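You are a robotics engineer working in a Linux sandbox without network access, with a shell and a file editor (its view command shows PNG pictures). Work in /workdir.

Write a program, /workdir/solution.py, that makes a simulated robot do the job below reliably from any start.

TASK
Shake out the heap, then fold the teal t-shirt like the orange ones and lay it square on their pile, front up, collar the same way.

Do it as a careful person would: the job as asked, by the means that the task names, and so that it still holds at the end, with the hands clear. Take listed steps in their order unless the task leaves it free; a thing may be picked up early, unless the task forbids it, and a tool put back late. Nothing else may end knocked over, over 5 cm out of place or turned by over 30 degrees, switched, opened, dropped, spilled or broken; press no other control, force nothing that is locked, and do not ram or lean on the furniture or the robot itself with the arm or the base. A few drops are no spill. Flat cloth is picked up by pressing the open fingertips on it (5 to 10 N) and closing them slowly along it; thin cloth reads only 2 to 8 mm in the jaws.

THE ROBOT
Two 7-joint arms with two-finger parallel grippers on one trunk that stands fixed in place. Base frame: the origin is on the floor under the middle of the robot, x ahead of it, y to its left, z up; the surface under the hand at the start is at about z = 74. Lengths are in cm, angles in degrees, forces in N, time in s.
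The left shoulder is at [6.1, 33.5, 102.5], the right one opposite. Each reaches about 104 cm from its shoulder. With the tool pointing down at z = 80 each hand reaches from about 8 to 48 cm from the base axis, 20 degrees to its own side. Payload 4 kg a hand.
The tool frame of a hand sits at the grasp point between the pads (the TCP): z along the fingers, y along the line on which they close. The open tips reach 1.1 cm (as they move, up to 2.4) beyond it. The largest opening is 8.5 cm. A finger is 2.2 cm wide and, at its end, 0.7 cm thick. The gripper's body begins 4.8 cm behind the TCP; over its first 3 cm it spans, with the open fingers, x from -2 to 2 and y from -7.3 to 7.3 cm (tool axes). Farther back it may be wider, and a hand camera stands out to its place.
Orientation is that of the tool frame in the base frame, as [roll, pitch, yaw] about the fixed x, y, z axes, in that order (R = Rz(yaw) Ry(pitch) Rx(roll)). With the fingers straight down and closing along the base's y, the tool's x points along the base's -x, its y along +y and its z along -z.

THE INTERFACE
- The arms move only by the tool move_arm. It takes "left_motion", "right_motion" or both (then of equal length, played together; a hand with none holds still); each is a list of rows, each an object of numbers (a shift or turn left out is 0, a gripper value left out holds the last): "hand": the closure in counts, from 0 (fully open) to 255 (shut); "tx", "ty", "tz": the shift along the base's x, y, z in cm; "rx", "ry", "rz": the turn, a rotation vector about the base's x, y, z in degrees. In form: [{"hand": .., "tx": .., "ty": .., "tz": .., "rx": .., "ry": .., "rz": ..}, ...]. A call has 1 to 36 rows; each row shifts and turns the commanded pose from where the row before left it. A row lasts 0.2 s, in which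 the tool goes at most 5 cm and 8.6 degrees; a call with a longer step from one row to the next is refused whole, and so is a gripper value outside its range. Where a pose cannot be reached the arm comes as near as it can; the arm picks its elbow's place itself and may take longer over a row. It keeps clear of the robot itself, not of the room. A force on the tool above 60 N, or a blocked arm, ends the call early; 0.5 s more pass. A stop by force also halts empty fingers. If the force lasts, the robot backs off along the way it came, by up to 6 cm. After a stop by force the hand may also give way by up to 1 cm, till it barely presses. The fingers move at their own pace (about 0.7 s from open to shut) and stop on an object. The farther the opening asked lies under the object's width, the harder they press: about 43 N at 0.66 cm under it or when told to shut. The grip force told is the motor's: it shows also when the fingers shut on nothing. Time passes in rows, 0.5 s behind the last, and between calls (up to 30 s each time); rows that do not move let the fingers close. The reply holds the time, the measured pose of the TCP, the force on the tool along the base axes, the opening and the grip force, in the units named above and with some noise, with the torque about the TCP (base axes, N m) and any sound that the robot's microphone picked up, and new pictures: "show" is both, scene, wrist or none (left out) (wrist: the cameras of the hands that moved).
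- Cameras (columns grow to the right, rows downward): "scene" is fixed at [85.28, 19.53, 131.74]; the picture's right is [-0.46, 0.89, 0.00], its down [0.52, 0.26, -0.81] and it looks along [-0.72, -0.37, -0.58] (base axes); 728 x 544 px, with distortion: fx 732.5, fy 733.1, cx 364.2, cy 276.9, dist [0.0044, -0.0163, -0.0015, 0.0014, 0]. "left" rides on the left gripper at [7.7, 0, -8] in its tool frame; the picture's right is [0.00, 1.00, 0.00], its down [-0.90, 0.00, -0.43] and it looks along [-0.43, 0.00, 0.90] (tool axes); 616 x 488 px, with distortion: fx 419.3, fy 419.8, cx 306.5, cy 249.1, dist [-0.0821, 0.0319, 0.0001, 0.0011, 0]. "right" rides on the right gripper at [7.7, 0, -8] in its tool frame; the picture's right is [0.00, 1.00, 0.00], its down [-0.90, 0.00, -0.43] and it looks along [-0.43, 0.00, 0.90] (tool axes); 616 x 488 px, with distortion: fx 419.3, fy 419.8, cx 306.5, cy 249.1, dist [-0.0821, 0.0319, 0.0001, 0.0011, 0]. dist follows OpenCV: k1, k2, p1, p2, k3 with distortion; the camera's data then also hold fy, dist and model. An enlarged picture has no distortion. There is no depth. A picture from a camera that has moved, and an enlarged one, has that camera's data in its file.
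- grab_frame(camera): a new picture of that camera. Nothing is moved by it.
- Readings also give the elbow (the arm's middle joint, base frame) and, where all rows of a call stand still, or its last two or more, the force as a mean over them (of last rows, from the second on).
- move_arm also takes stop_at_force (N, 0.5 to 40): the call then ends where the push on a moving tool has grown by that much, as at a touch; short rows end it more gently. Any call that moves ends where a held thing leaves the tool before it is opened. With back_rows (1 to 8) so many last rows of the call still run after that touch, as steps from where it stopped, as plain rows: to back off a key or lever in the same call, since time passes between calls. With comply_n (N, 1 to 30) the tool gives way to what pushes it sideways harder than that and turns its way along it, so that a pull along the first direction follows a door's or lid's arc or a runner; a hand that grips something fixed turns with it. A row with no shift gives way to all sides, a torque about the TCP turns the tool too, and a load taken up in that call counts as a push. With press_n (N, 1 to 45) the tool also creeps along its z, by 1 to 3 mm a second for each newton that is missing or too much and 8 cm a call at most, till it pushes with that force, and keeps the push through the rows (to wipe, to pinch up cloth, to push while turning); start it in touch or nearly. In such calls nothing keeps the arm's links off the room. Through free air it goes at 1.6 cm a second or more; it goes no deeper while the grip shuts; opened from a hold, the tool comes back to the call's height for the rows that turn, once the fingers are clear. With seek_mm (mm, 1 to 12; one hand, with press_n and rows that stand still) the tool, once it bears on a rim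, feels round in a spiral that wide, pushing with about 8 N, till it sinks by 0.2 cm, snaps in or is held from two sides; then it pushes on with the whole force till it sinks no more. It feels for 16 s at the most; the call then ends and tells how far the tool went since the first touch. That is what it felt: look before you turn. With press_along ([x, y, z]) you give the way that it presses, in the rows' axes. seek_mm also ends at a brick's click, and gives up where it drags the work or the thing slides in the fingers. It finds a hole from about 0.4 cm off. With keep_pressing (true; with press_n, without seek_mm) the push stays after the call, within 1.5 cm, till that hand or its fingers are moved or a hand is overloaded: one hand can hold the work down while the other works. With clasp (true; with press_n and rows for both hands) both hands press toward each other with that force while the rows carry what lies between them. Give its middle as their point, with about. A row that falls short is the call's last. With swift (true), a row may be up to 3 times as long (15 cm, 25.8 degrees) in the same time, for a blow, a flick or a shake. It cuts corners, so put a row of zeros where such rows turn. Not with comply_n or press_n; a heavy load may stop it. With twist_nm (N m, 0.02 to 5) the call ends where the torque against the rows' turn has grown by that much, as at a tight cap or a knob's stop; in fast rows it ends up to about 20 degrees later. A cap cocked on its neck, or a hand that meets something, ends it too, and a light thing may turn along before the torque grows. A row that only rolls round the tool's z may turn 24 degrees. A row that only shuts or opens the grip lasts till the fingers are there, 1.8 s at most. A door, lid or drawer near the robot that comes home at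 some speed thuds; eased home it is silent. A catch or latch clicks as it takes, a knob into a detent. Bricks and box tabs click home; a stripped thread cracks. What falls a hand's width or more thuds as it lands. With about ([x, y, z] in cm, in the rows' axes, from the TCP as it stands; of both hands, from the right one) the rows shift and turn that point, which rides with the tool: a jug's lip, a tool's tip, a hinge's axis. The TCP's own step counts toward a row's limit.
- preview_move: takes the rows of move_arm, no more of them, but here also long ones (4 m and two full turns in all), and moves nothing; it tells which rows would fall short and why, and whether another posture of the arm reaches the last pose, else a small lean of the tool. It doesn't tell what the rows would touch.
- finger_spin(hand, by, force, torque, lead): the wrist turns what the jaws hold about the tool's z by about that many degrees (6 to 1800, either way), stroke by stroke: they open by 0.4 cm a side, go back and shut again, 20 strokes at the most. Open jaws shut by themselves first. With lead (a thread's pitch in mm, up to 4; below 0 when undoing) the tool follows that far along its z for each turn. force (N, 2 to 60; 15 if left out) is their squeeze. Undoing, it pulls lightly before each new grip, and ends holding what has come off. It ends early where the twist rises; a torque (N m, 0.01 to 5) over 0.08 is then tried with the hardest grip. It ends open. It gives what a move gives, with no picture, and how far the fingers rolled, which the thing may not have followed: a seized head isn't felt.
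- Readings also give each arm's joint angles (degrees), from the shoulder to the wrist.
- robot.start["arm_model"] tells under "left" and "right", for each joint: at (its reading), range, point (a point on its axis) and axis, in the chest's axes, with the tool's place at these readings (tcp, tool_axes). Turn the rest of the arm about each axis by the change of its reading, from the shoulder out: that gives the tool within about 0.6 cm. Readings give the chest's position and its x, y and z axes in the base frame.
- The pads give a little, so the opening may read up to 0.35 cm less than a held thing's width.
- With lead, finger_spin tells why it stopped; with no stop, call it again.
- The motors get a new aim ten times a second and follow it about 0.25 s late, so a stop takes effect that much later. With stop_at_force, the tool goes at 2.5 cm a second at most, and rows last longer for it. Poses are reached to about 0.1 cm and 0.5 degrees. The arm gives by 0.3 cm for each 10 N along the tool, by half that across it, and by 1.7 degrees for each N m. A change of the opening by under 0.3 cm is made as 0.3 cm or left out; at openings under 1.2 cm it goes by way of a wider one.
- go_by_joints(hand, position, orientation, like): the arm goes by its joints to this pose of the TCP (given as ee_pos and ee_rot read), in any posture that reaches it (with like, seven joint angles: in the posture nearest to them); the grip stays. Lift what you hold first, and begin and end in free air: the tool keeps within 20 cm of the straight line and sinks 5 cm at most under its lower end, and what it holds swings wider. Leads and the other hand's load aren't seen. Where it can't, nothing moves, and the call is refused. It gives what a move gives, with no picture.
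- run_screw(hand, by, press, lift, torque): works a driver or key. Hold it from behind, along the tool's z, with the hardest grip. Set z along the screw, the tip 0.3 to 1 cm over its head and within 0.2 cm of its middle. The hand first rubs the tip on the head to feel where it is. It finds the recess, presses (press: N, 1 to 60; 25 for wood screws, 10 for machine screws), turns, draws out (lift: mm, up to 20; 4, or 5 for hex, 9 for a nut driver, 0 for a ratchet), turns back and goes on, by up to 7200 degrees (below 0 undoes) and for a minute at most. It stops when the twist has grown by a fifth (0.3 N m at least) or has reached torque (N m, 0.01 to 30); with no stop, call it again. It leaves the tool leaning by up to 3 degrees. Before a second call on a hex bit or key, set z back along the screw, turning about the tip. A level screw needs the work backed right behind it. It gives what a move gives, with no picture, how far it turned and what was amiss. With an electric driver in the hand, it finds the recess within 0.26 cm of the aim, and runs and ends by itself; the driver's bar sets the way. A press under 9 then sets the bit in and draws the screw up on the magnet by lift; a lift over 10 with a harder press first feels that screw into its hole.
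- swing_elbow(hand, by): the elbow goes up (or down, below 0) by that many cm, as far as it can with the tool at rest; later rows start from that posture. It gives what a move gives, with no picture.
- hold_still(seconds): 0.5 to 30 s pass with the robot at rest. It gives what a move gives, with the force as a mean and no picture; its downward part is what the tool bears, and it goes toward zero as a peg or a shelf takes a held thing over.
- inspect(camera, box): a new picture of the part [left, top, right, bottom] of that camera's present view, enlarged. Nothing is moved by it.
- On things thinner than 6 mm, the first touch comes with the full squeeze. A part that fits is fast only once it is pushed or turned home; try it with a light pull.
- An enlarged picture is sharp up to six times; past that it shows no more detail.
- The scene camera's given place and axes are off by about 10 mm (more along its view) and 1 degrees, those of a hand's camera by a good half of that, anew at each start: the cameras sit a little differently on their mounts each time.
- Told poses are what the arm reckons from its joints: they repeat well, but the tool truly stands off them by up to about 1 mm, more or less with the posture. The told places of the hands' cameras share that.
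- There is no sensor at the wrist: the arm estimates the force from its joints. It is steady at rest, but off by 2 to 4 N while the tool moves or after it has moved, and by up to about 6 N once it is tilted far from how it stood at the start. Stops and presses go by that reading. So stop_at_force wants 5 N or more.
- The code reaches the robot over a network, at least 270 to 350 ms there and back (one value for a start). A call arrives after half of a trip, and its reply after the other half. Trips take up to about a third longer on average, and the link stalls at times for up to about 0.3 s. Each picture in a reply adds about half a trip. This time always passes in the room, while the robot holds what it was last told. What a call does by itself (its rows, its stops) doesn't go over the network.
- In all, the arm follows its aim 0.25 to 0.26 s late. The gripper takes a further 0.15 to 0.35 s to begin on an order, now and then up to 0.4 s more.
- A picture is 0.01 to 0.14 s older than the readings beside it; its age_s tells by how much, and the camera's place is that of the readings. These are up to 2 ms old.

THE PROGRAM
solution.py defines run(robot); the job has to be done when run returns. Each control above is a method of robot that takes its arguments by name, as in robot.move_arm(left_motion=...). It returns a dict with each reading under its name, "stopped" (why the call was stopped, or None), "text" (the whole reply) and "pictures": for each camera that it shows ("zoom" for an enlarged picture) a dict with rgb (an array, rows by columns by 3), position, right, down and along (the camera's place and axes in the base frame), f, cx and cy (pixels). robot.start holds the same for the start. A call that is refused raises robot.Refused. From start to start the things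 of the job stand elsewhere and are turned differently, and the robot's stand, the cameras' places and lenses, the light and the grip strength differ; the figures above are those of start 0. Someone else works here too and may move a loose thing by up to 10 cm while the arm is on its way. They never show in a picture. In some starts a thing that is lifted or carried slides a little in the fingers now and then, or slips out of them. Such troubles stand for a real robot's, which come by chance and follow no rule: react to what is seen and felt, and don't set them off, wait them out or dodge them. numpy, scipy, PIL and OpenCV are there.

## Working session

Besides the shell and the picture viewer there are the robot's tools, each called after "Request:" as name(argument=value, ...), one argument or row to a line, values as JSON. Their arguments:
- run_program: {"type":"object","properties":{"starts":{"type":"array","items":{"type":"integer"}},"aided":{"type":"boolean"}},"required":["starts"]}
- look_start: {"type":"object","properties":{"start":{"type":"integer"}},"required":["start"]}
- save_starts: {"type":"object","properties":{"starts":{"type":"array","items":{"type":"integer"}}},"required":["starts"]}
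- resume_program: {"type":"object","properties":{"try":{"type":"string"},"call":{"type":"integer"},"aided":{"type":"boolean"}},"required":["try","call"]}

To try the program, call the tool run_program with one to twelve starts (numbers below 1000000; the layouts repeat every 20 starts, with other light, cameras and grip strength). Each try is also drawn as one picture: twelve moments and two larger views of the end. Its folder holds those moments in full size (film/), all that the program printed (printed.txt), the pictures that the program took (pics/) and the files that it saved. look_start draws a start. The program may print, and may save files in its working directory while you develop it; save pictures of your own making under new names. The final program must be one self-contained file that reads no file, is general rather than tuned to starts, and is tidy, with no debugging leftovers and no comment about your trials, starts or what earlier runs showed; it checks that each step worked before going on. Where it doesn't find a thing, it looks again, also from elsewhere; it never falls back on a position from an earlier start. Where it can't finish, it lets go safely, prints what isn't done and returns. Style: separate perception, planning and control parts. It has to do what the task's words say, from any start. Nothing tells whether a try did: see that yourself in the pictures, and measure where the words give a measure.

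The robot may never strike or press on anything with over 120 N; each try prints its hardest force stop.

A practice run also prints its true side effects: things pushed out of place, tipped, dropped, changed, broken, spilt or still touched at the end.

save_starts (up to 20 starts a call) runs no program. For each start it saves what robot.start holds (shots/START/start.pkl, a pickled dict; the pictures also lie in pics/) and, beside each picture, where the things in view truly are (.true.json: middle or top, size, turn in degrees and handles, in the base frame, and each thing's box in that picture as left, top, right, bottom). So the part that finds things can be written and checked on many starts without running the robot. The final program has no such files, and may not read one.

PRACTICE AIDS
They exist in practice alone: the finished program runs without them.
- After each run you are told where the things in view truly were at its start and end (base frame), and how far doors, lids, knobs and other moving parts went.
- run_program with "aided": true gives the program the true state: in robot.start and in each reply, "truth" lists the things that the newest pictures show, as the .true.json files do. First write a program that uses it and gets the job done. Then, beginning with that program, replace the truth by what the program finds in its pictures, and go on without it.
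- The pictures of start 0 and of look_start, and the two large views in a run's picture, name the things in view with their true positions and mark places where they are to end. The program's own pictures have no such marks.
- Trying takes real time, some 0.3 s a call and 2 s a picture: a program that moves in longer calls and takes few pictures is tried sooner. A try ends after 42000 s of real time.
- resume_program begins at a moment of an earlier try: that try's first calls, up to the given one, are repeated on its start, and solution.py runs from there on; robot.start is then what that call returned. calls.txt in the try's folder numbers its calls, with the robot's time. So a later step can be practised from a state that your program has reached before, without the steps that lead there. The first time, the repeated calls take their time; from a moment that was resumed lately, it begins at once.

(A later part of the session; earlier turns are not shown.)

View /workdir/dev/v.png

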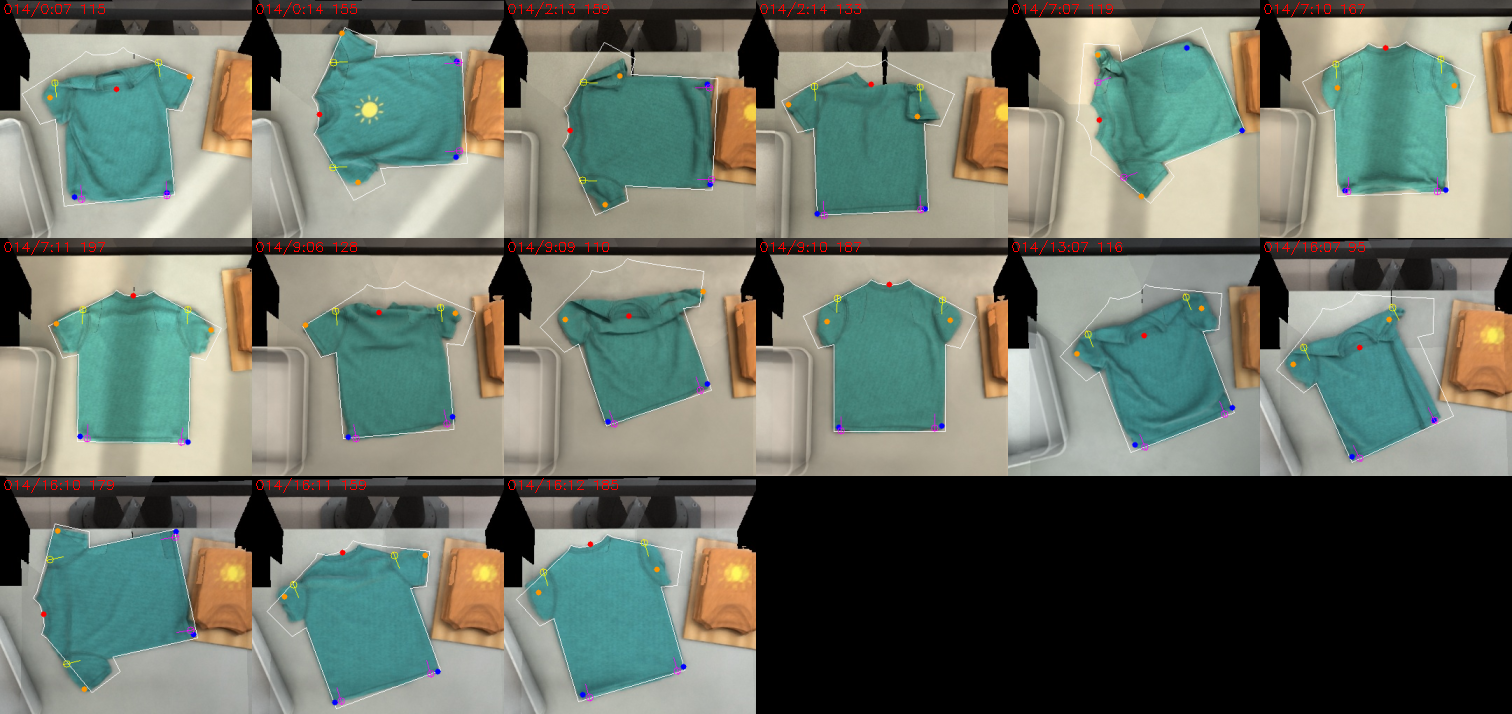

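```bash
cd /workdir && ls -la src dev && wc -l src/* && cat dev/build.sh && cat src/a_*.py
```

```text
dev:
total 102364
drwxr-xr-x 3 agent agent     4096 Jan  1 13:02 .
drwxr-xr-x 9 agent agent     4096 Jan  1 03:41 ..
-rwxr-xr-x 1 agent agent      300 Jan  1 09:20 allflow.sh
-rw-r--r-- 1 agent agent     7289 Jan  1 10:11 allflow.txt
-rw-r--r-- 1 agent agent     3098 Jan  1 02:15 base.py
-rwxr-xr-x 1 agent agent      229 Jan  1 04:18 build.sh
-rw-r--r-- 1 agent agent     2576 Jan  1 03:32 calib.py
-rw-r--r-- 1 agent agent     2159 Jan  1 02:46 common.py
-rw-r--r-- 1 agent agent      759 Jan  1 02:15 e1.py
-rw-r--r-- 1 agent agent     3177 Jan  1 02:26 e2.py
-rw-r--r-- 1 agent agent     4028 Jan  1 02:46 e3.py
-rw-r--r-- 1 agent agent     2125 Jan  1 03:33 fix004.pkl
-rw-r--r-- 1 agent agent     3952 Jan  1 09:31 flow.py
-rw-r--r-- 1 agent agent     4908 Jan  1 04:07 k1.py
-rw-r--r-- 1 agent agent     1895 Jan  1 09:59 kin.py
-rw-r--r-- 1 agent agent     1126 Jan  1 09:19 layouts.py
-rw-r--r-- 1 agent agent      549 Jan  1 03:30 lib.py
-rw-r--r-- 1 agent agent     1194 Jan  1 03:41 lib2.py
-rw-r--r-- 1 agent agent     1211 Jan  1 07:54 looks.py
-rw-r--r-- 1 agent agent  3515569 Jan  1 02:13 m0.png
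-rw-r--r-- 1 agent agent  3441157 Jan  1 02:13 m1.png
-rw-r--r-- 1 agent agent  3558700 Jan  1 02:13 m2.png
-rw-r--r-- 1 agent agent  3584777 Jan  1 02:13 m3.png
-rw-r--r-- 1 agent agent      833 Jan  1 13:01 mkset.py
-rw-r--r-- 1 agent agent     4175 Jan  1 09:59 mock.py
-rw-r--r-- 1 agent agent      594 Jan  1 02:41 mont.py
-rw-r--r-- 1 agent agent     2125 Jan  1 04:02 mounts004.pkl
drwxr-xr-x 5 agent agent     4096 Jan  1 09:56 old
-rw-r--r-- 1 agent agent 83129454 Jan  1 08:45 samples.pkl
-rw-r--r-- 1 agent agent  4147185 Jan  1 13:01 states.pkl
-rwxr-xr-x 1 agent agent      467 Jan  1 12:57 sumry.sh
-rw-r--r-- 1 agent agent     1216 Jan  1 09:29 t_arm.py
-rw-r--r-- 1 agent agent      668 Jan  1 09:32 t_elbow.py
-rw-r--r-- 1 agent agent      948 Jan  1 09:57 t_final.py
-rw-r--r-- 1 agent agent     1470 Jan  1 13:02 t_fit.py
-rw-r--r-- 1 agent agent      433 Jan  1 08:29 t_flat.py
-rw-r--r-- 1 agent agent      592 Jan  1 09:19 t_hold.py
-rw-r--r-- 1 agent agent      758 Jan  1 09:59 t_ik.py
-rw-r--r-- 1 agent agent     1151 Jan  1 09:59 t_ik2.py
-rw-r--r-- 1 agent agent     1524 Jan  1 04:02 t_per.py
-rw-r--r-- 1 agent agent     1014 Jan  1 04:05 t_place.py
-rw-r--r-- 1 agent agent     2638 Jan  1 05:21 t_plan.py
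-rw-r--r-- 1 agent agent      663 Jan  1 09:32 t_post.py
-rw-r--r-- 1 agent agent     1029 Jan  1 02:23 t_reach.py
-rw-r--r-- 1 agent agent      921 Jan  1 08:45 t_top.py
-rw-r--r-- 1 agent agent      704 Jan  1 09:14 t_top2.py
-rw-r--r-- 1 agent agent      672 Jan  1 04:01 t_tub.py
-rw-r--r-- 1 agent agent      806 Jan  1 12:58 t_zoom.py
-rw-r--r-- 1 agent agent     4434 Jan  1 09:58 tail.py
-rw-r--r-- 1 agent agent  1229290 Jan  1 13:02 v.png
-rw-r--r-- 1 agent agent  1965608 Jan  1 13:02 v1.png
-rw-r--r-- 1 agent agent        0 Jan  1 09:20 variant.py
-rw-r--r-- 1 agent agent     1538 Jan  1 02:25 vis.py
-rw-r--r-- 1 agent agent     1332 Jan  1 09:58 why.py
-rw-r--r-- 1 agent agent      220 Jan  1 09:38 x1.py
-rw-r--r-- 1 agent agent     9009 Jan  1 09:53 x2.py
-rwxr-xr-x 1 agent agent      218 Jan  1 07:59 xb.sh
-rw-r--r-- 1 agent agent      848 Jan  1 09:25 xbase.py
-rw-r--r-- 1 agent agent      548 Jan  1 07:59 xtest.py

src:
total 84
drwxr-xr-x 2 agent agent  4096 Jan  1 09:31 .
drwxr-xr-x 9 agent agent  4096 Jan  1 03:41 ..
-rw-r--r-- 1 agent agent  2672 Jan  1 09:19 a_head.py
-rw-r--r-- 1 agent agent 25782 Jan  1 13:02 b_perception.py
-rw-r--r-- 1 agent agent 12025 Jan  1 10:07 c_arms.py
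-rw-r--r-- 1 agent agent  9855 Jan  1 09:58 d_handlings.py
-rw-r--r-- 1 agent agent  7586 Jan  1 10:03 e_control.py
-rw-r--r-- 1 agent agent  8917 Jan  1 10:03 f_task.py
   88 src/a_head.py
  548 src/b_perception.py
  245 src/c_arms.py
  180 src/d_handlings.py
  158 src/e_control.py
  230 src/f_task.py
 1449 total
#!/bin/bash
# usage: build.sh [dev]
cd /workdir
if [ "$1" = dev ]; then cat src/[a-y]_*.py dev/tail.py dev/variant.py > solution.py; else cat src/[a-y]_*.py > solution.py; fi
python -m py_compile solution.py && wc -l solution.py
"""Shake out a heaped t-shirt, fold it like the ones on the pile and lay it on them.

The shirt is hung up and shaken, spread face down, folded at both sides and then
in half, and carried to the pile. Each step is chosen from fresh pictures of the
two hand cameras, so a step that went wrong is seen and done again.
Lengths are in cm and angles in degrees, in the robot's base frame.
"""
from contextlib import suppress
from dataclasses import dataclass, replace
from itertools import islice, permutations, product

import cv2
import numpy as np
from scipy.optimize import least_squares
from scipy.spatial import cKDTree
from scipy.spatial.transform import Rotation

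SIDES = ("left", "right")
OUTWARD = {"left": 1.0, "right": -1.0}
TABLE_Z = 74.0


# ----------------------------------------------------------------------------
# Plane geometry
# ----------------------------------------------------------------------------

def unit(v):
    v = np.asarray(v, float)
    return v / (np.linalg.norm(v, axis=-1, keepdims=True) + 1e-9)


def heading(v):
    return float(np.degrees(np.arctan2(v[1], v[0])))


def direction(angle):
    return np.array([np.cos(np.radians(angle)), np.sin(np.radians(angle))])


def leftward(v):
    """The vector(s) turned a quarter turn counter-clockwise."""
    v = np.asarray(v, float)
    return np.stack([-v[..., 1], v[..., 0]], axis=-1)


def wrap(angle, half=180.0):
    return (angle + half) % (2 * half) - half


def distance(a, b):
    return np.linalg.norm(np.asarray(a, float) - b, axis=-1)


@dataclass
class Frame:
    """A place and a heading on the table."""
    origin: np.ndarray
    angle: float

    @property
    def axes(self):
        ahead = direction(self.angle)
        return np.array([ahead, leftward(ahead)])

    def to_world(self, points):
        return self.origin + np.asarray(points, float) @ self.axes

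    def to_local(self, points):
        return (np.asarray(points, float) - self.origin) @ self.axes.T


def resample(polygon, step):
    """Evenly spaced points round a closed polygon, with their outward normals."""
    ring = np.vstack([polygon, polygon[:1]]).astype(float)
    if cv2.contourArea(ring.astype(np.float32), oriented=True) < 0:
        ring = ring[::-1]
    along = np.r_[0, np.cumsum(distance(ring[1:], ring[:-1]))]

    def at(s):
        return np.column_stack([np.interp(s % along[-1], along, ring[:, k]) for k in (0, 1)])

    s = np.linspace(0, along[-1], max(8, round(along[-1] / step)), endpoint=False)
    return at(s), -leftward(unit(at(s + 0.6) - at(s - 0.6)))


def rectangle(length, width):
    return np.array([[1, 1], [-1, 1], [-1, -1], [1, -1]]) * [length / 2, width / 2]
```

```bash
cd /workdir && cat src/b_perception.py
```

```text
# ----------------------------------------------------------------------------
# Perception: cameras
# ----------------------------------------------------------------------------

CELL = 0.2
MAP_ORIGIN = np.array([10.0, -70.0])
MAP_SHAPE = (500, 750)
MAP_POINTS = MAP_ORIGIN + CELL * np.indices(MAP_SHAPE, np.float32).transpose(1, 2, 0)


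def camera_axes(picture):
    return np.column_stack([picture["right"], picture["down"], picture["along"]])


def project(picture, points):
    """Pixel column and row of points in a picture; far off it for points out of view."""
    local = (points - picture["position"]).astype(np.float32) @ camera_axes(picture).astype(np.float32)
    depth = np.maximum(local[..., 2], 0.01)
    x, y = local[..., 0] / depth, local[..., 1] / depth
    r2 = np.minimum(x * x + y * y, 2.0)
    k1, k2, p1, p2, k3 = (float(k) for k in picture["dist"])
    gain = 1 + r2 * (k1 + r2 * (k2 + r2 * k3))
    column = picture["f"] * (x * gain + 2 * p1 * x * y + p2 * (r2 + 2 * x * x)) + picture["cx"]
    row = picture["fy"] * (y * gain + p1 * (r2 + 2 * y * y) + 2 * p2 * x * y) + picture["cy"]
    return np.where(r2 < 2.0, column, -99).astype(np.float32), row.astype(np.float32)


def pixel_rays(picture, pixels):
    """Unit rays through pixels, in the camera's own axes."""
    lens = np.array([[picture["f"], 0, picture["cx"]], [0, picture["fy"], picture["cy"]], [0, 0, 1]])
    flat = cv2.undistortPoints(np.array(pixels, float).reshape(-1, 1, 2), lens, np.array(picture["dist"], float))
    return unit(np.column_stack([flat.reshape(-1, 2), np.ones(len(flat))]))


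def remounted(picture, mount):
    """The picture with its camera shifted and turned by a mount correction."""
    axes = camera_axes(picture)
    turned = axes @ Rotation.from_rotvec(mount[3:], degrees=True).as_matrix()
    return dict(picture, position=picture["position"] + axes @ mount[:3],
                right=turned[:, 0], down=turned[:, 1], along=turned[:, 2])


def finger_zone(picture):
    """The two lower corners of a hand camera's picture, where the open fingers show."""
    height, width = picture["rgb"].shape[:2]
    zone = np.zeros((height, width), np.uint8)
    corner = np.array([[0, 0.70], [0.12, 0.58], [0.33, 0.58], [0.34, 0.80], [0.27, 1], [0, 1]])
    for outline in (corner, [1, 0] + corner * [-1, 1]):
        cv2.fillPoly(zone, [np.round(outline * [width, height]).astype(np.int32)], 1)
    return zone > 0


def match_features(pictures):
    """Pairs of rays to the same spot: both pictures' indices and both rays."""
    sift = cv2.SIFT_create(900, contrastThreshold=0.008)
    found = []
    for index, picture in enumerate(pictures):
        grey = cv2.GaussianBlur(cv2.cvtColor(picture["rgb"], cv2.COLOR_RGB2GRAY), (0, 0), 0.7)
        spots, looks = sift.detectAndCompute(grey, np.uint8(~finger_zone(picture)))
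        if len(spots) > 10:
            found.append((index, pixel_rays(picture, [spot.pt for spot in spots]), looks))
    pairs = []
    for n, (i, rays_i, looks_i) in enumerate(found):
        for j, rays_j, looks_j in found[:n]:
            for best, second in cv2.BFMatcher().knnMatch(looks_i, looks_j, k=2):
                if best.distance < 0.75 * second.distance:
                    pairs.append((i, j, rays_i[best.queryIdx], rays_j[best.trainIdx]))
    return [np.array(column) for column in zip(*pairs)]


def calibrate_mounts(shots):
    """Mount corrections of both hand cameras that make rays to the same spots meet.

    Returns None if the (side, picture) shots don't agree on enough spots.
    """
    matches = match_features([picture for _, picture in shots])
    if not matches:
        return None
    i, j, rays_i, rays_j = matches

    def misses(x):
        mounts = dict(zip(SIDES, x.reshape(2, 6)))
        pictures = [remounted(picture, mounts[side]) for side, picture in shots]
        places = np.array([picture["position"] for picture in pictures])
        axes = np.array([camera_axes(picture) for picture in pictures])
        a, b = np.einsum("nij,nj->ni", axes[i], rays_i), np.einsum("nij,nj->ni", axes[j], rays_j)
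        base, normal = places[j] - places[i], np.cross(a, b)
        spread = np.linalg.norm(normal, axis=1) + 1e-9
        reach = np.sum(np.cross(base, b) * normal, axis=1) / spread ** 2
        pixels = 300 * np.sum(base * normal, axis=1) / spread / (np.abs(reach) + 1)
        height = places[i, 2] + reach * a[:, 2] - TABLE_Z
        return pixels, (spread > 0.12) & (height > -6) & (height < 16)

    x = np.zeros(12)
    for gate in (25.0, 4.0, 1.5):
        pixels, usable = misses(x)
        keep = usable & (np.abs(pixels) < gate)
        x = least_squares(lambda v: np.r_[misses(v)[0][keep], v / 1.2], x, loss="soft_l1", f_scale=gate / 4).x
    if keep.sum() < 100 or np.abs(x).max() > 3:
        return None
    return dict(zip(SIDES, x.reshape(2, 6)))


# ----------------------------------------------------------------------------
# Perception: the table seen from above
# ----------------------------------------------------------------------------

def balanced_colours(rgb):
    """Red, green and blue planes with the colour cast of the grey table taken out."""
    image = cv2.GaussianBlur(rgb, (0, 0), 0.8).astype(np.float32) + 4
    sample = image[::4, ::4].reshape(-1, 3)
    grey = sample[(sample.max(1) < 1.4 * sample.min(1)) & (sample[:, 1] > 70) & (sample.max(1) < 250)]
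    if len(grey) > 200:
        cast = np.median(grey, axis=0)
        image *= cast.mean() / cast
    return image.transpose(2, 0, 1)


class Overhead:
    """Hand camera pictures of one moment, projected onto level planes."""

    def __init__(self, pictures):
        self.pictures = list(pictures)
        self.layers = [self._classify(picture) for picture in self.pictures]
        self._maps = {}

    @staticmethod
    def _classify(picture):
        r, g, b = balanced_colours(picture["rgb"])
        layers = {
            "teal": (g > 1.3 * r) & (b < 1.22 * g) & (b > 0.72 * g) & (g > 22),
            "yellow": (g > 0.78 * r) & (g > 1.75 * b) & (r > 0.85 * g) & (g > 80),
            "orange": (r > 1.42 * g) & (r > 2.0 * b) & (r > 45),
            "warm": (r > 1.12 * g) & (r > 1.5 * b) & (r > 60),
        }
        layers["seen"] = ~finger_zone(picture) | layers["teal"] | layers["yellow"] | layers["warm"]
        layers = {name: layer.astype(np.float32) for name, layer in layers.items()}
        layers["shade"] = np.log(r + g + b)
        return layers

    def planes(self, name, height):
        """One layer of every picture, as it falls on the plane so high above the table."""
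        if height not in self._maps:
            points = np.dstack([MAP_POINTS, np.full(MAP_SHAPE, TABLE_Z + height, np.float32)])
            self._maps[height] = [project(picture, points) for picture in self.pictures]
        return np.array([cv2.remap(layers[name], *pixels, cv2.INTER_LINEAR)
                         for layers, pixels in zip(self.layers, self._maps[height])])

    def seen(self, height):
        return self.planes("seen", height) > 0.99

    def mask(self, names, height):
        """Where every camera that sees the spot finds one of these colours."""
        seen = self.seen(height)
        found = sum(self.planes(name, height) for name in names) > 0.5
        return (found | ~seen).all(axis=0) & found.any(axis=0)

    def ridges(self, height):
        """How much brighter than their surroundings thin lines on a plane are."""
        seen = np.array([cv2.erode(np.uint8(plane), np.ones((9, 9), np.uint8)) for plane in self.seen(height)])
        disc = cv2.getStructuringElement(cv2.MORPH_ELLIPSE, (11, 11))
        lines = [cv2.morphologyEx(cv2.GaussianBlur(shade, (0, 0), 1.0), cv2.MORPH_TOPHAT, disc)
                 for shade in self.planes("shade", height)]
        return (lines * seen).max(axis=0)


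def cells(points):
    index = np.round((np.asarray(points) - MAP_ORIGIN) / CELL).astype(int)
    return np.clip(index[..., 0], 0, MAP_SHAPE[0] - 1), np.clip(index[..., 1], 0, MAP_SHAPE[1] - 1)


def painted(*polygons):
    mask = np.zeros(MAP_SHAPE, np.uint8)
    for polygon in polygons:
        corners = np.round(8 * (polygon - MAP_ORIGIN)[:, ::-1] / CELL).astype(np.int32)
        cv2.fillPoly(mask, [corners], 1, shift=3)
    return mask > 0


@dataclass
class Patch:
    """The largest connected piece of a mask, with its holes filled."""
    mask: np.ndarray
    outline: np.ndarray
    normals: np.ndarray

    @classmethod
    def largest(cls, mask, least_area):
        mask = cv2.morphologyEx(np.uint8(mask), cv2.MORPH_CLOSE, np.ones((3, 3), np.uint8))
        mask = cv2.morphologyEx(mask, cv2.MORPH_OPEN, np.ones((3, 3), np.uint8))
        contours, _ = cv2.findContours(mask, cv2.RETR_EXTERNAL, cv2.CHAIN_APPROX_NONE)
        contour = max(contours, key=cv2.contourArea, default=None)
        if contour is None or cv2.contourArea(contour) * CELL ** 2 < least_area:
            return None
        polygon = MAP_ORIGIN + CELL * contour[:, 0, ::-1]
        return cls(painted(polygon), *resample(polygon, 0.4))

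    @property
    def area(self):
        return self.mask.sum() * CELL ** 2

    @property
    def points(self):
        return MAP_POINTS[self.mask].astype(float)

    @property
    def centre(self):
        return self.points.mean(axis=0)

    @property
    def innermost(self):
        depth = cv2.distanceTransform(np.uint8(self.mask), cv2.DIST_L2, 5)
        return MAP_POINTS.reshape(-1, 2)[depth.argmax()].astype(float)


def find_cloth(view, height=0.4):
    """The teal shirt; its yellow print counts as part of it."""
    teal = view.mask(["teal"], height)
    near = cv2.dilate(np.uint8(teal), np.ones((15, 15), np.uint8)) > 0
    return Patch.largest(teal | (view.mask(["teal", "yellow"], height) & near), 60)


def find_print(view, patch, height):
    """The middle of the yellow print on a patch, or None if little of it shows."""
    yellow = Patch.largest(view.mask(["yellow"], height) & patch.mask, 4)
    return None if yellow is None else yellow.centre


def find_table_edge(view):
    """x of the table's near edge: the farthest line across with the robot's dark foot before it."""
    shade, seen = view.planes("shade", 0.0), view.seen(0.0)
    rise = np.where(seen[:, 4:] & seen[:, :-4], shade[:, 4:] - shade[:, :-4], 0).max(axis=0)
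    across = np.abs(MAP_POINTS[0, :, 1]) < 14
    x = MAP_POINTS[2:-2, 0, 0]
    found = x[((rise[:, across] > 0.25).mean(axis=1) > 0.75) & (x < 38)]
    return float(found[-1]) - 0.3 if len(found) else None


@dataclass
class Box:
    """A rectangle on the table, and how high the thing on it is."""
    frame: Frame
    size: np.ndarray
    height: float = 0.0

    @classmethod
    def around(cls, points, height=0.0):
        """The smallest box round points, headed along its length."""
        centre, size, angle = cv2.minAreaRect(np.float32(points))
        return cls(Frame(np.array(centre), angle + 90 * (size[1] > size[0])), np.array(sorted(size)[::-1]), height)

    def headed(self, angle):
        """The same box with the side that is nearest to a heading as its length."""
        quarters = round(wrap(angle - self.frame.angle) / 90)
        return Box(Frame(self.frame.origin, wrap(self.frame.angle + 90 * quarters)), np.roll(self.size, quarters), self.height)

    @property
    def corners(self):
        return self.frame.to_world(rectangle(*self.size))

    def gap(self, xy, height=0.0):
        """Distance of points from the box; below zero inside it."""
        level = np.abs(self.frame.to_local(xy)) - self.size / 2
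        beyond = np.dstack(np.broadcast_arrays(level[..., 0], level[..., 1], height - self.height))
        gaps = np.linalg.norm(np.maximum(beyond, 0), axis=-1) + np.minimum(beyond.max(axis=-1), 0)
        return gaps.reshape(level.shape[:-1])


TUB_SIZE, TUB_HEIGHT = np.array([32.0, 20.0]), 8.5


def find_tub(view):
    """The tub, from the straight parts of its bright rim; None if no rim is found."""
    ridges = np.clip(view.ridges(TUB_HEIGHT) / 0.05 - 0.3, 0, 1)
    ridges = cv2.GaussianBlur(ridges, (0, 0), 1.5)
    rim = resample(rectangle(*(TUB_SIZE - 0.8)), 1.2)[0]
    rim = rim[distance(np.abs(rim), np.abs(rim).max(axis=0)) > 3]
    centres = np.stack(np.meshgrid(np.arange(40, 86, 0.6), np.arange(-58, -14, 0.6)), axis=-1).reshape(-1, 2)
    best, place = 0.0, None
    for angle in np.arange(-60, 61, 2.0):
        score = ridges[cells(centres[:, None] + Frame(np.zeros(2), angle).to_world(rim))].mean(axis=1)
        if score.max() > best:
            best, place = score.max(), Frame(centres[score.argmax()], angle)
    return Box(place, TUB_SIZE, TUB_HEIGHT) if best > 0.3 else None


PILE_HEIGHT, BOARD_HEIGHT = 4.8, 0.9
FOLDED_SIZE = np.array([22.9, 18.9])


def find_coloured(view, colour, height):
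    """What shows of the board ("warm") or the pile ("orange") on the plane of its top."""
    return Patch.largest(view.mask([colour, "yellow"], height) & (MAP_POINTS[..., 0] > 15), 80)


def folded_shirt(view, patch, height):
    """Box of a folded shirt, headed from its print to its collar; None if no print shows."""
    box, sun = Box.around(patch.outline, height), find_print(view, patch, height)
    return None if sun is None else box.headed(heading(box.frame.origin - sun))


def find_pile(view):
    """The top shirt of the orange pile; None if not all of it shows."""
    top = find_coloured(view, "orange", PILE_HEIGHT - 0.8)
    pile = top and folded_shirt(view, top, PILE_HEIGHT)
    return replace(pile, size=FOLDED_SIZE) if pile and np.abs(pile.size - FOLDED_SIZE).max() < 2.5 else None


def lies_square_on(pile, view):
    """Whether the teal shirt covers the pile edge to edge, print up and collar the same way."""
    cloth = find_cloth(view, pile.height + 1.5)
    shirt = cloth and folded_shirt(view, cloth, pile.height + 1.5)
    if not shirt or abs(wrap(shirt.frame.angle - pile.frame.angle)) > 10 or cloth.area < 0.82 * shirt.size.prod():
        return False
    outline = pile.frame.to_local(cloth.outline)
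    overhang = np.array([outline.max(axis=0), -outline.min(axis=0)]) - pile.size / 2
    uncovered = view.mask(["orange"], pile.height - 0.8) & (shirt.gap(MAP_POINTS) > 2.5)
    return overhang.max() < 1.6 and overhang.min() > -2.3 and Patch.largest(uncovered, 15) is None


class Room:
    """What stands round the work place, as last seen."""

    def __init__(self):
        self.table_edge = None
        self.things = {}

    def update(self, view):
        tub = find_tub(view)
        if tub:
            self.things["tub"] = tub
        for colour, height in (("warm", BOARD_HEIGHT), ("orange", PILE_HEIGHT)):
            patch, known = find_coloured(view, colour, height), self.things.get(colour)
            if patch and (known is None or np.mean(known.gap(patch.outline) > 1.2) > 0.1):
                self.things[colour] = Box.around(patch.outline, height)

    @property
    def wall(self):
        """The y that the table surely reaches to on the right."""
        return min(-43.0, self.things["tub"].corners[:, 1].min()) if "tub" in self.things else -43.0

    def clearance(self, balls, without=()):
        """Free room round each ball (x, y, height above the table, radius)."""
        gaps = [box.gap(balls[..., :2], balls[..., 2]) for name, box in self.things.items() if name not in without]
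        return np.min([*gaps, balls[..., 1] - self.wall], axis=0) - balls[..., 3]


# ----------------------------------------------------------------------------
# Perception: the shirt's shape
# ----------------------------------------------------------------------------

# The flat shirt in its own frame: from the collar's tips down to the hem, and sideways.
SHIRT_LENGTH, HALF_WIDTH = 43.4, 15.9
TOP_EDGE = np.array([[1.7, 0], [1.3, 3.2], [0, 5.4], [1.2, 6.6], [4.6, 13.1], [10.5, 24.7]])
HALF_OUTLINE = np.array([*TOP_EDGE, [19.6, 20.4], [18.6, HALF_WIDTH], [SHIRT_LENGTH, HALF_WIDTH]])
SHIRT_OUTLINE = np.vstack([HALF_OUTLINE, HALF_OUTLINE[:0:-1] * [1, -1]])
SHIRT_POINTS, SHIRT_NORMALS = resample(SHIRT_OUTLINE, 0.8)
TELLING = np.where(SHIRT_POINTS[:, 0] < 4.6, 1.6, 1.0)
ON_BODY = (np.abs(SHIRT_POINTS[:, 1]) < 13.1) | (SHIRT_POINTS[:, 0] > 22)
CUFF = np.array([13.5, 23.3])
SEAM_END = np.array([SHIRT_LENGTH - 2.5, HALF_WIDTH])
FLANKS = (1, -1)
OPEN_AREA = 1050.0      # a shirt that covers less is doubled over


def mirrored(point, flank):
    """A point of the shirt on its flank +1 or -1."""
    return np.asarray(point, float) * [1, flank]


def on_top_edge(sideways):
    return np.array([np.interp(abs(sideways), TOP_EDGE[:, 1], TOP_EDGE[:, 0]), sideways])


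def edge_point(cloth, near, outward, span):
    """Where the line through a point leaves the cloth, if within span of that point."""
    line = near + np.arange(span, -span, -0.1)[:, None] * direction(outward)
    inside = cloth.mask[cells(line)]
    return None if inside[0] or not inside.any() else line[inside.argmax()]


def edge_points(cloth, frame, spots, outward, span):
    """The edge points near spots of a frame, along a heading in that frame; None unless all are there."""
    edges = [edge_point(cloth, near, frame.angle + outward, span) for near in frame.to_world(spots)]
    return None if any(edge is None for edge in edges) else np.array(edges)


def tip_at(cloth, point):
    """The nearest point of the cloth's outline and the heading in which it sticks out."""
    tip, points = cloth.outline[distance(cloth.outline, point).argmin()], cloth.points
    return tip, heading(tip - points[distance(points, tip) < 4].mean(axis=0))


def find_tips(cloth, used):
    """Points that stick out of the cloth, with their headings; those far out and far from used spots first."""
    fresh = np.min([np.full(len(cloth.outline), 15.0), *(distance(cloth.outline, spot) for spot in used)], axis=0)
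    tips = []
    for tip in cloth.outline[np.argsort(-distance(cloth.outline, cloth.centre) - fresh)]:
        if all(distance(tip, other) > 6 for other, _ in tips):
            tips.append(tip_at(cloth, tip))
    return tips


def find_ends(cloth):
    """The two tips of the cloth that lie farthest apart."""
    apart = distance(cloth.outline[:, None], cloth.outline)
    return [tip_at(cloth, cloth.outline[index]) for index in np.unravel_index(apart.argmax(), apart.shape)]


@dataclass
class Hold:
    """Two points of the top edge or of the hem, from which the shirt will hang open."""
    spots: np.ndarray       # in the shirt's own frame
    edges: np.ndarray       # on the table
    outward: float          # heading out of the cloth there

    @property
    def sense(self):
        """+1 at the hem, -1 at the top edge."""
        return np.sign(self.spots[0, 0] - SHIRT_LENGTH / 2)


class ShirtFit:
    """The flat shirt's outline laid over the part of the cloth's outline that it matches."""

    def __init__(self, cloth, frame, folded_flank=0):
        self.cloth, self.frame = cloth, frame
        self.tree = cKDTree(np.hstack([cloth.outline, 1.5 * cloth.normals]))
        self.unfolded = folded_flank * SHIRT_POINTS[:, 1] < 7
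        for reach in (3.0, 2.0, 1.4, 1.0, 0.8, 0.8):
            self.frame = self._aligned(self.frame, TELLING * self.unfolded, reach)
        self.gaps = self._nearest(self.frame)[0]
        self.covered = (painted(self.frame.to_world(SHIRT_OUTLINE)) & cloth.mask).sum() * CELL ** 2
        self.score = 0.8 * np.exp(-(self.gaps / 1.1) ** 2) @ (TELLING * self.unfolded) + 0.04 * self.covered

    @classmethod
    def best(cls, cloth, folded_flank=0):
        """Try the outline at all places along the cloth's own, and keep the best."""
        tree = cKDTree(np.hstack([cloth.outline, 2.5 * cloth.normals]))
        points, normals = SHIRT_POINTS[::4], SHIRT_NORMALS[::4]
        frames = []
        for i, j in product(range(0, len(cloth.outline), 5), range(0, len(points), 2)):
            frame = Frame(np.zeros(2), heading(cloth.normals[i]) - heading(normals[j]))
            frames.append(Frame(cloth.outline[i] - frame.to_world(points[j]), frame.angle))
        laid = np.array([np.hstack([f.to_world(points), 2.5 * normals @ f.axes]) for f in frames])
        gaps = tree.query(laid, distance_upper_bound=4.0)[0]
        starts = []
        for index in np.argsort(-np.exp(-(gaps / 2.0) ** 2) @ TELLING[::4])[:200]:
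            frame = frames[index]
            if all(distance(frame.origin, f.origin) > 3 or abs(wrap(frame.angle - f.angle)) > 12 for f in starts):
                starts.append(frame)
        return max((cls(cloth, frame, folded_flank) for frame in starts[:20]), key=lambda fit: fit.score)

    def _nearest(self, frame):
        return self.tree.query(np.hstack([frame.to_world(SHIRT_POINTS), 1.5 * SHIRT_NORMALS @ frame.axes]))

    def _aligned(self, frame, weights, reach):
        gaps, index = self._nearest(frame)
        points, normals = frame.to_world(SHIRT_POINTS), self.cloth.normals[index]
        weights = weights * np.exp(-(gaps / reach) ** 2) + 1e-9
        pivot = np.average(points, axis=0, weights=weights)
        rows = np.column_stack([normals, np.sum(leftward(points - pivot) * normals, axis=1)])
        errors = np.sum((self.cloth.outline[index] - points) * normals, axis=1)
        step = np.linalg.solve((rows.T * weights) @ rows + np.diag([0.3, 0.3, 30]), (rows.T * weights) @ errors)
        turn = Frame(pivot + step[:2], np.degrees(step[2]))
        return Frame(turn.to_world(frame.origin - pivot), wrap(frame.angle + turn.angle))

    def _shoulder(self, flank):
        """A point of the top edge near one shoulder, with cloth on both sides of it; None if there is none.

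        A shirt that is doubled over may have its hem on the shoulder, so a sleeve that lies out is taken instead.
        """
        sleeve_lies_out = np.mean(self.gaps[flank * SHIRT_POINTS[:, 1] > 18] < 1.2) > 0.6
        for out in np.arange(18.0 if sleeve_lies_out and self.cloth.area < OPEN_AREA else 15.0, 8.5, -1.0):
            spots = [on_top_edge(flank * (out + more)) for more in (0, -1.5, 1.5)]
            edges = edge_points(self.cloth, self.frame, spots, 180, 6.0)
            if edges is not None and np.ptp(self.frame.to_local(edges)[:, 0]) < 3:
                return edges[0]
        return None

    def top_hold(self):
        """The hold on both shoulders, if enough of the shirt's shape shows to tell where they are."""
        edges = [self._shoulder(flank) for flank in FLANKS]
        if self.score < 72 or self.cloth.area < 640 or any(edge is None for edge in edges):
            return None
        return Hold(self.frame.to_local(edges), np.array(edges), self.frame.angle + 180)

    def hem_hold(self):
        """The hold on both ends of the hem, if it lies free."""
        local = self.frame.to_local(self.cloth.outline)
        left, right = (self.cloth.outline[(local @ [1, flank]).argmax()] for flank in FLANKS)
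        hem, reach = Frame((left + right) / 2, heading(left - right) - 90), distance(left, right) / 2 - 1.8
        across = np.linspace([0, reach], [0, -reach], 7)
        edges = edge_points(self.cloth, hem, across, 0, 3.0)
        body = self.cloth.mask[painted(hem.to_world(rectangle(20, 2 * reach) - [11, 0]))].mean()
        beside = self.cloth.mask[painted(hem.to_world(rectangle(14, 60) - [7, 0]))].sum() * CELL ** 2 / 14
        if edges is None or not 10.5 < reach < 15.5 or body < 0.95 or beside > 2 * HALF_WIDTH + 2 or self.cloth.area < 850:
            return None
        return Hold(across[[0, -1]] + [SHIRT_LENGTH, 0], edges[[0, -1]], hem.angle)

    @property
    def body_is_flat(self):
        """Whether collar, sides and hem are those of the shirt lying open, as far as it isn't folded."""
        return np.mean(self.gaps[ON_BODY & self.unfolded] < 1.4) > 0.92 and self.cloth.area - self.covered < 70

    def flank_edges(self, flank):
        """Edge points on the sleeve and by the hem of an open flank, or None."""
        outward = self.frame.angle + 90 * flank
        edges = [edge_point(self.cloth, self.frame.to_world(mirrored(spot, flank)), outward, span)
                 for spot, span in ((CUFF, 9.0), (SEAM_END, 2.5))]
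        return None if any(edge is None for edge in edges) else np.array(edges)

    def sleeve_reach(self):
        """How far out the shorter-looking sleeve lies."""
        return min(side_edge(self.cloth, self.frame, flank)[2] for flank in FLANKS)


STATIONS = np.arange(6.5, SHIRT_LENGTH - 1, 3.5)


def side_edge(cloth, frame, flank):
    """How far out the cloth reaches on one flank, at the stations from shoulder to hem."""
    down, sideways = frame.to_local(cloth.outline).T
    return np.array([(flank * sideways[np.abs(down - station) < 1]).max(initial=0) for station in STATIONS])


@dataclass
class Strip:
    """The shirt with both flanks folded in. Its frame lies at the collar's tips, on its middle line."""
    frame: Frame
    length: float
    widths: np.ndarray
    collar_offset: float

    @classmethod
    def of(cls, cloth, angle):
        """Measure a strip that runs about along a heading from its collar."""
        frame = Box.around(cloth.outline).frame
        frame = Frame(frame.origin, angle + wrap(frame.angle - angle, 90))
        for _ in range(2):
            frame = Frame(frame.to_world([frame.to_local(cloth.outline)[:, 0].min(), 0]), frame.angle)
            left, right = (side_edge(cloth, frame, flank) for flank in FLANKS)
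            slope, offset = np.polyfit(STATIONS, (left - right) / 2, 1)
            frame = Frame(frame.to_world([0, offset]), frame.angle + np.degrees(slope))
        down, sideways = frame.to_local(cloth.outline).T
        tips = [sideways[half][down[half].argmin()] for half in (sideways > 0, sideways < 0)]
        return cls(frame, float(np.median(down[down > down.max() - 2.5])), left + right, float(np.mean(tips)))
```

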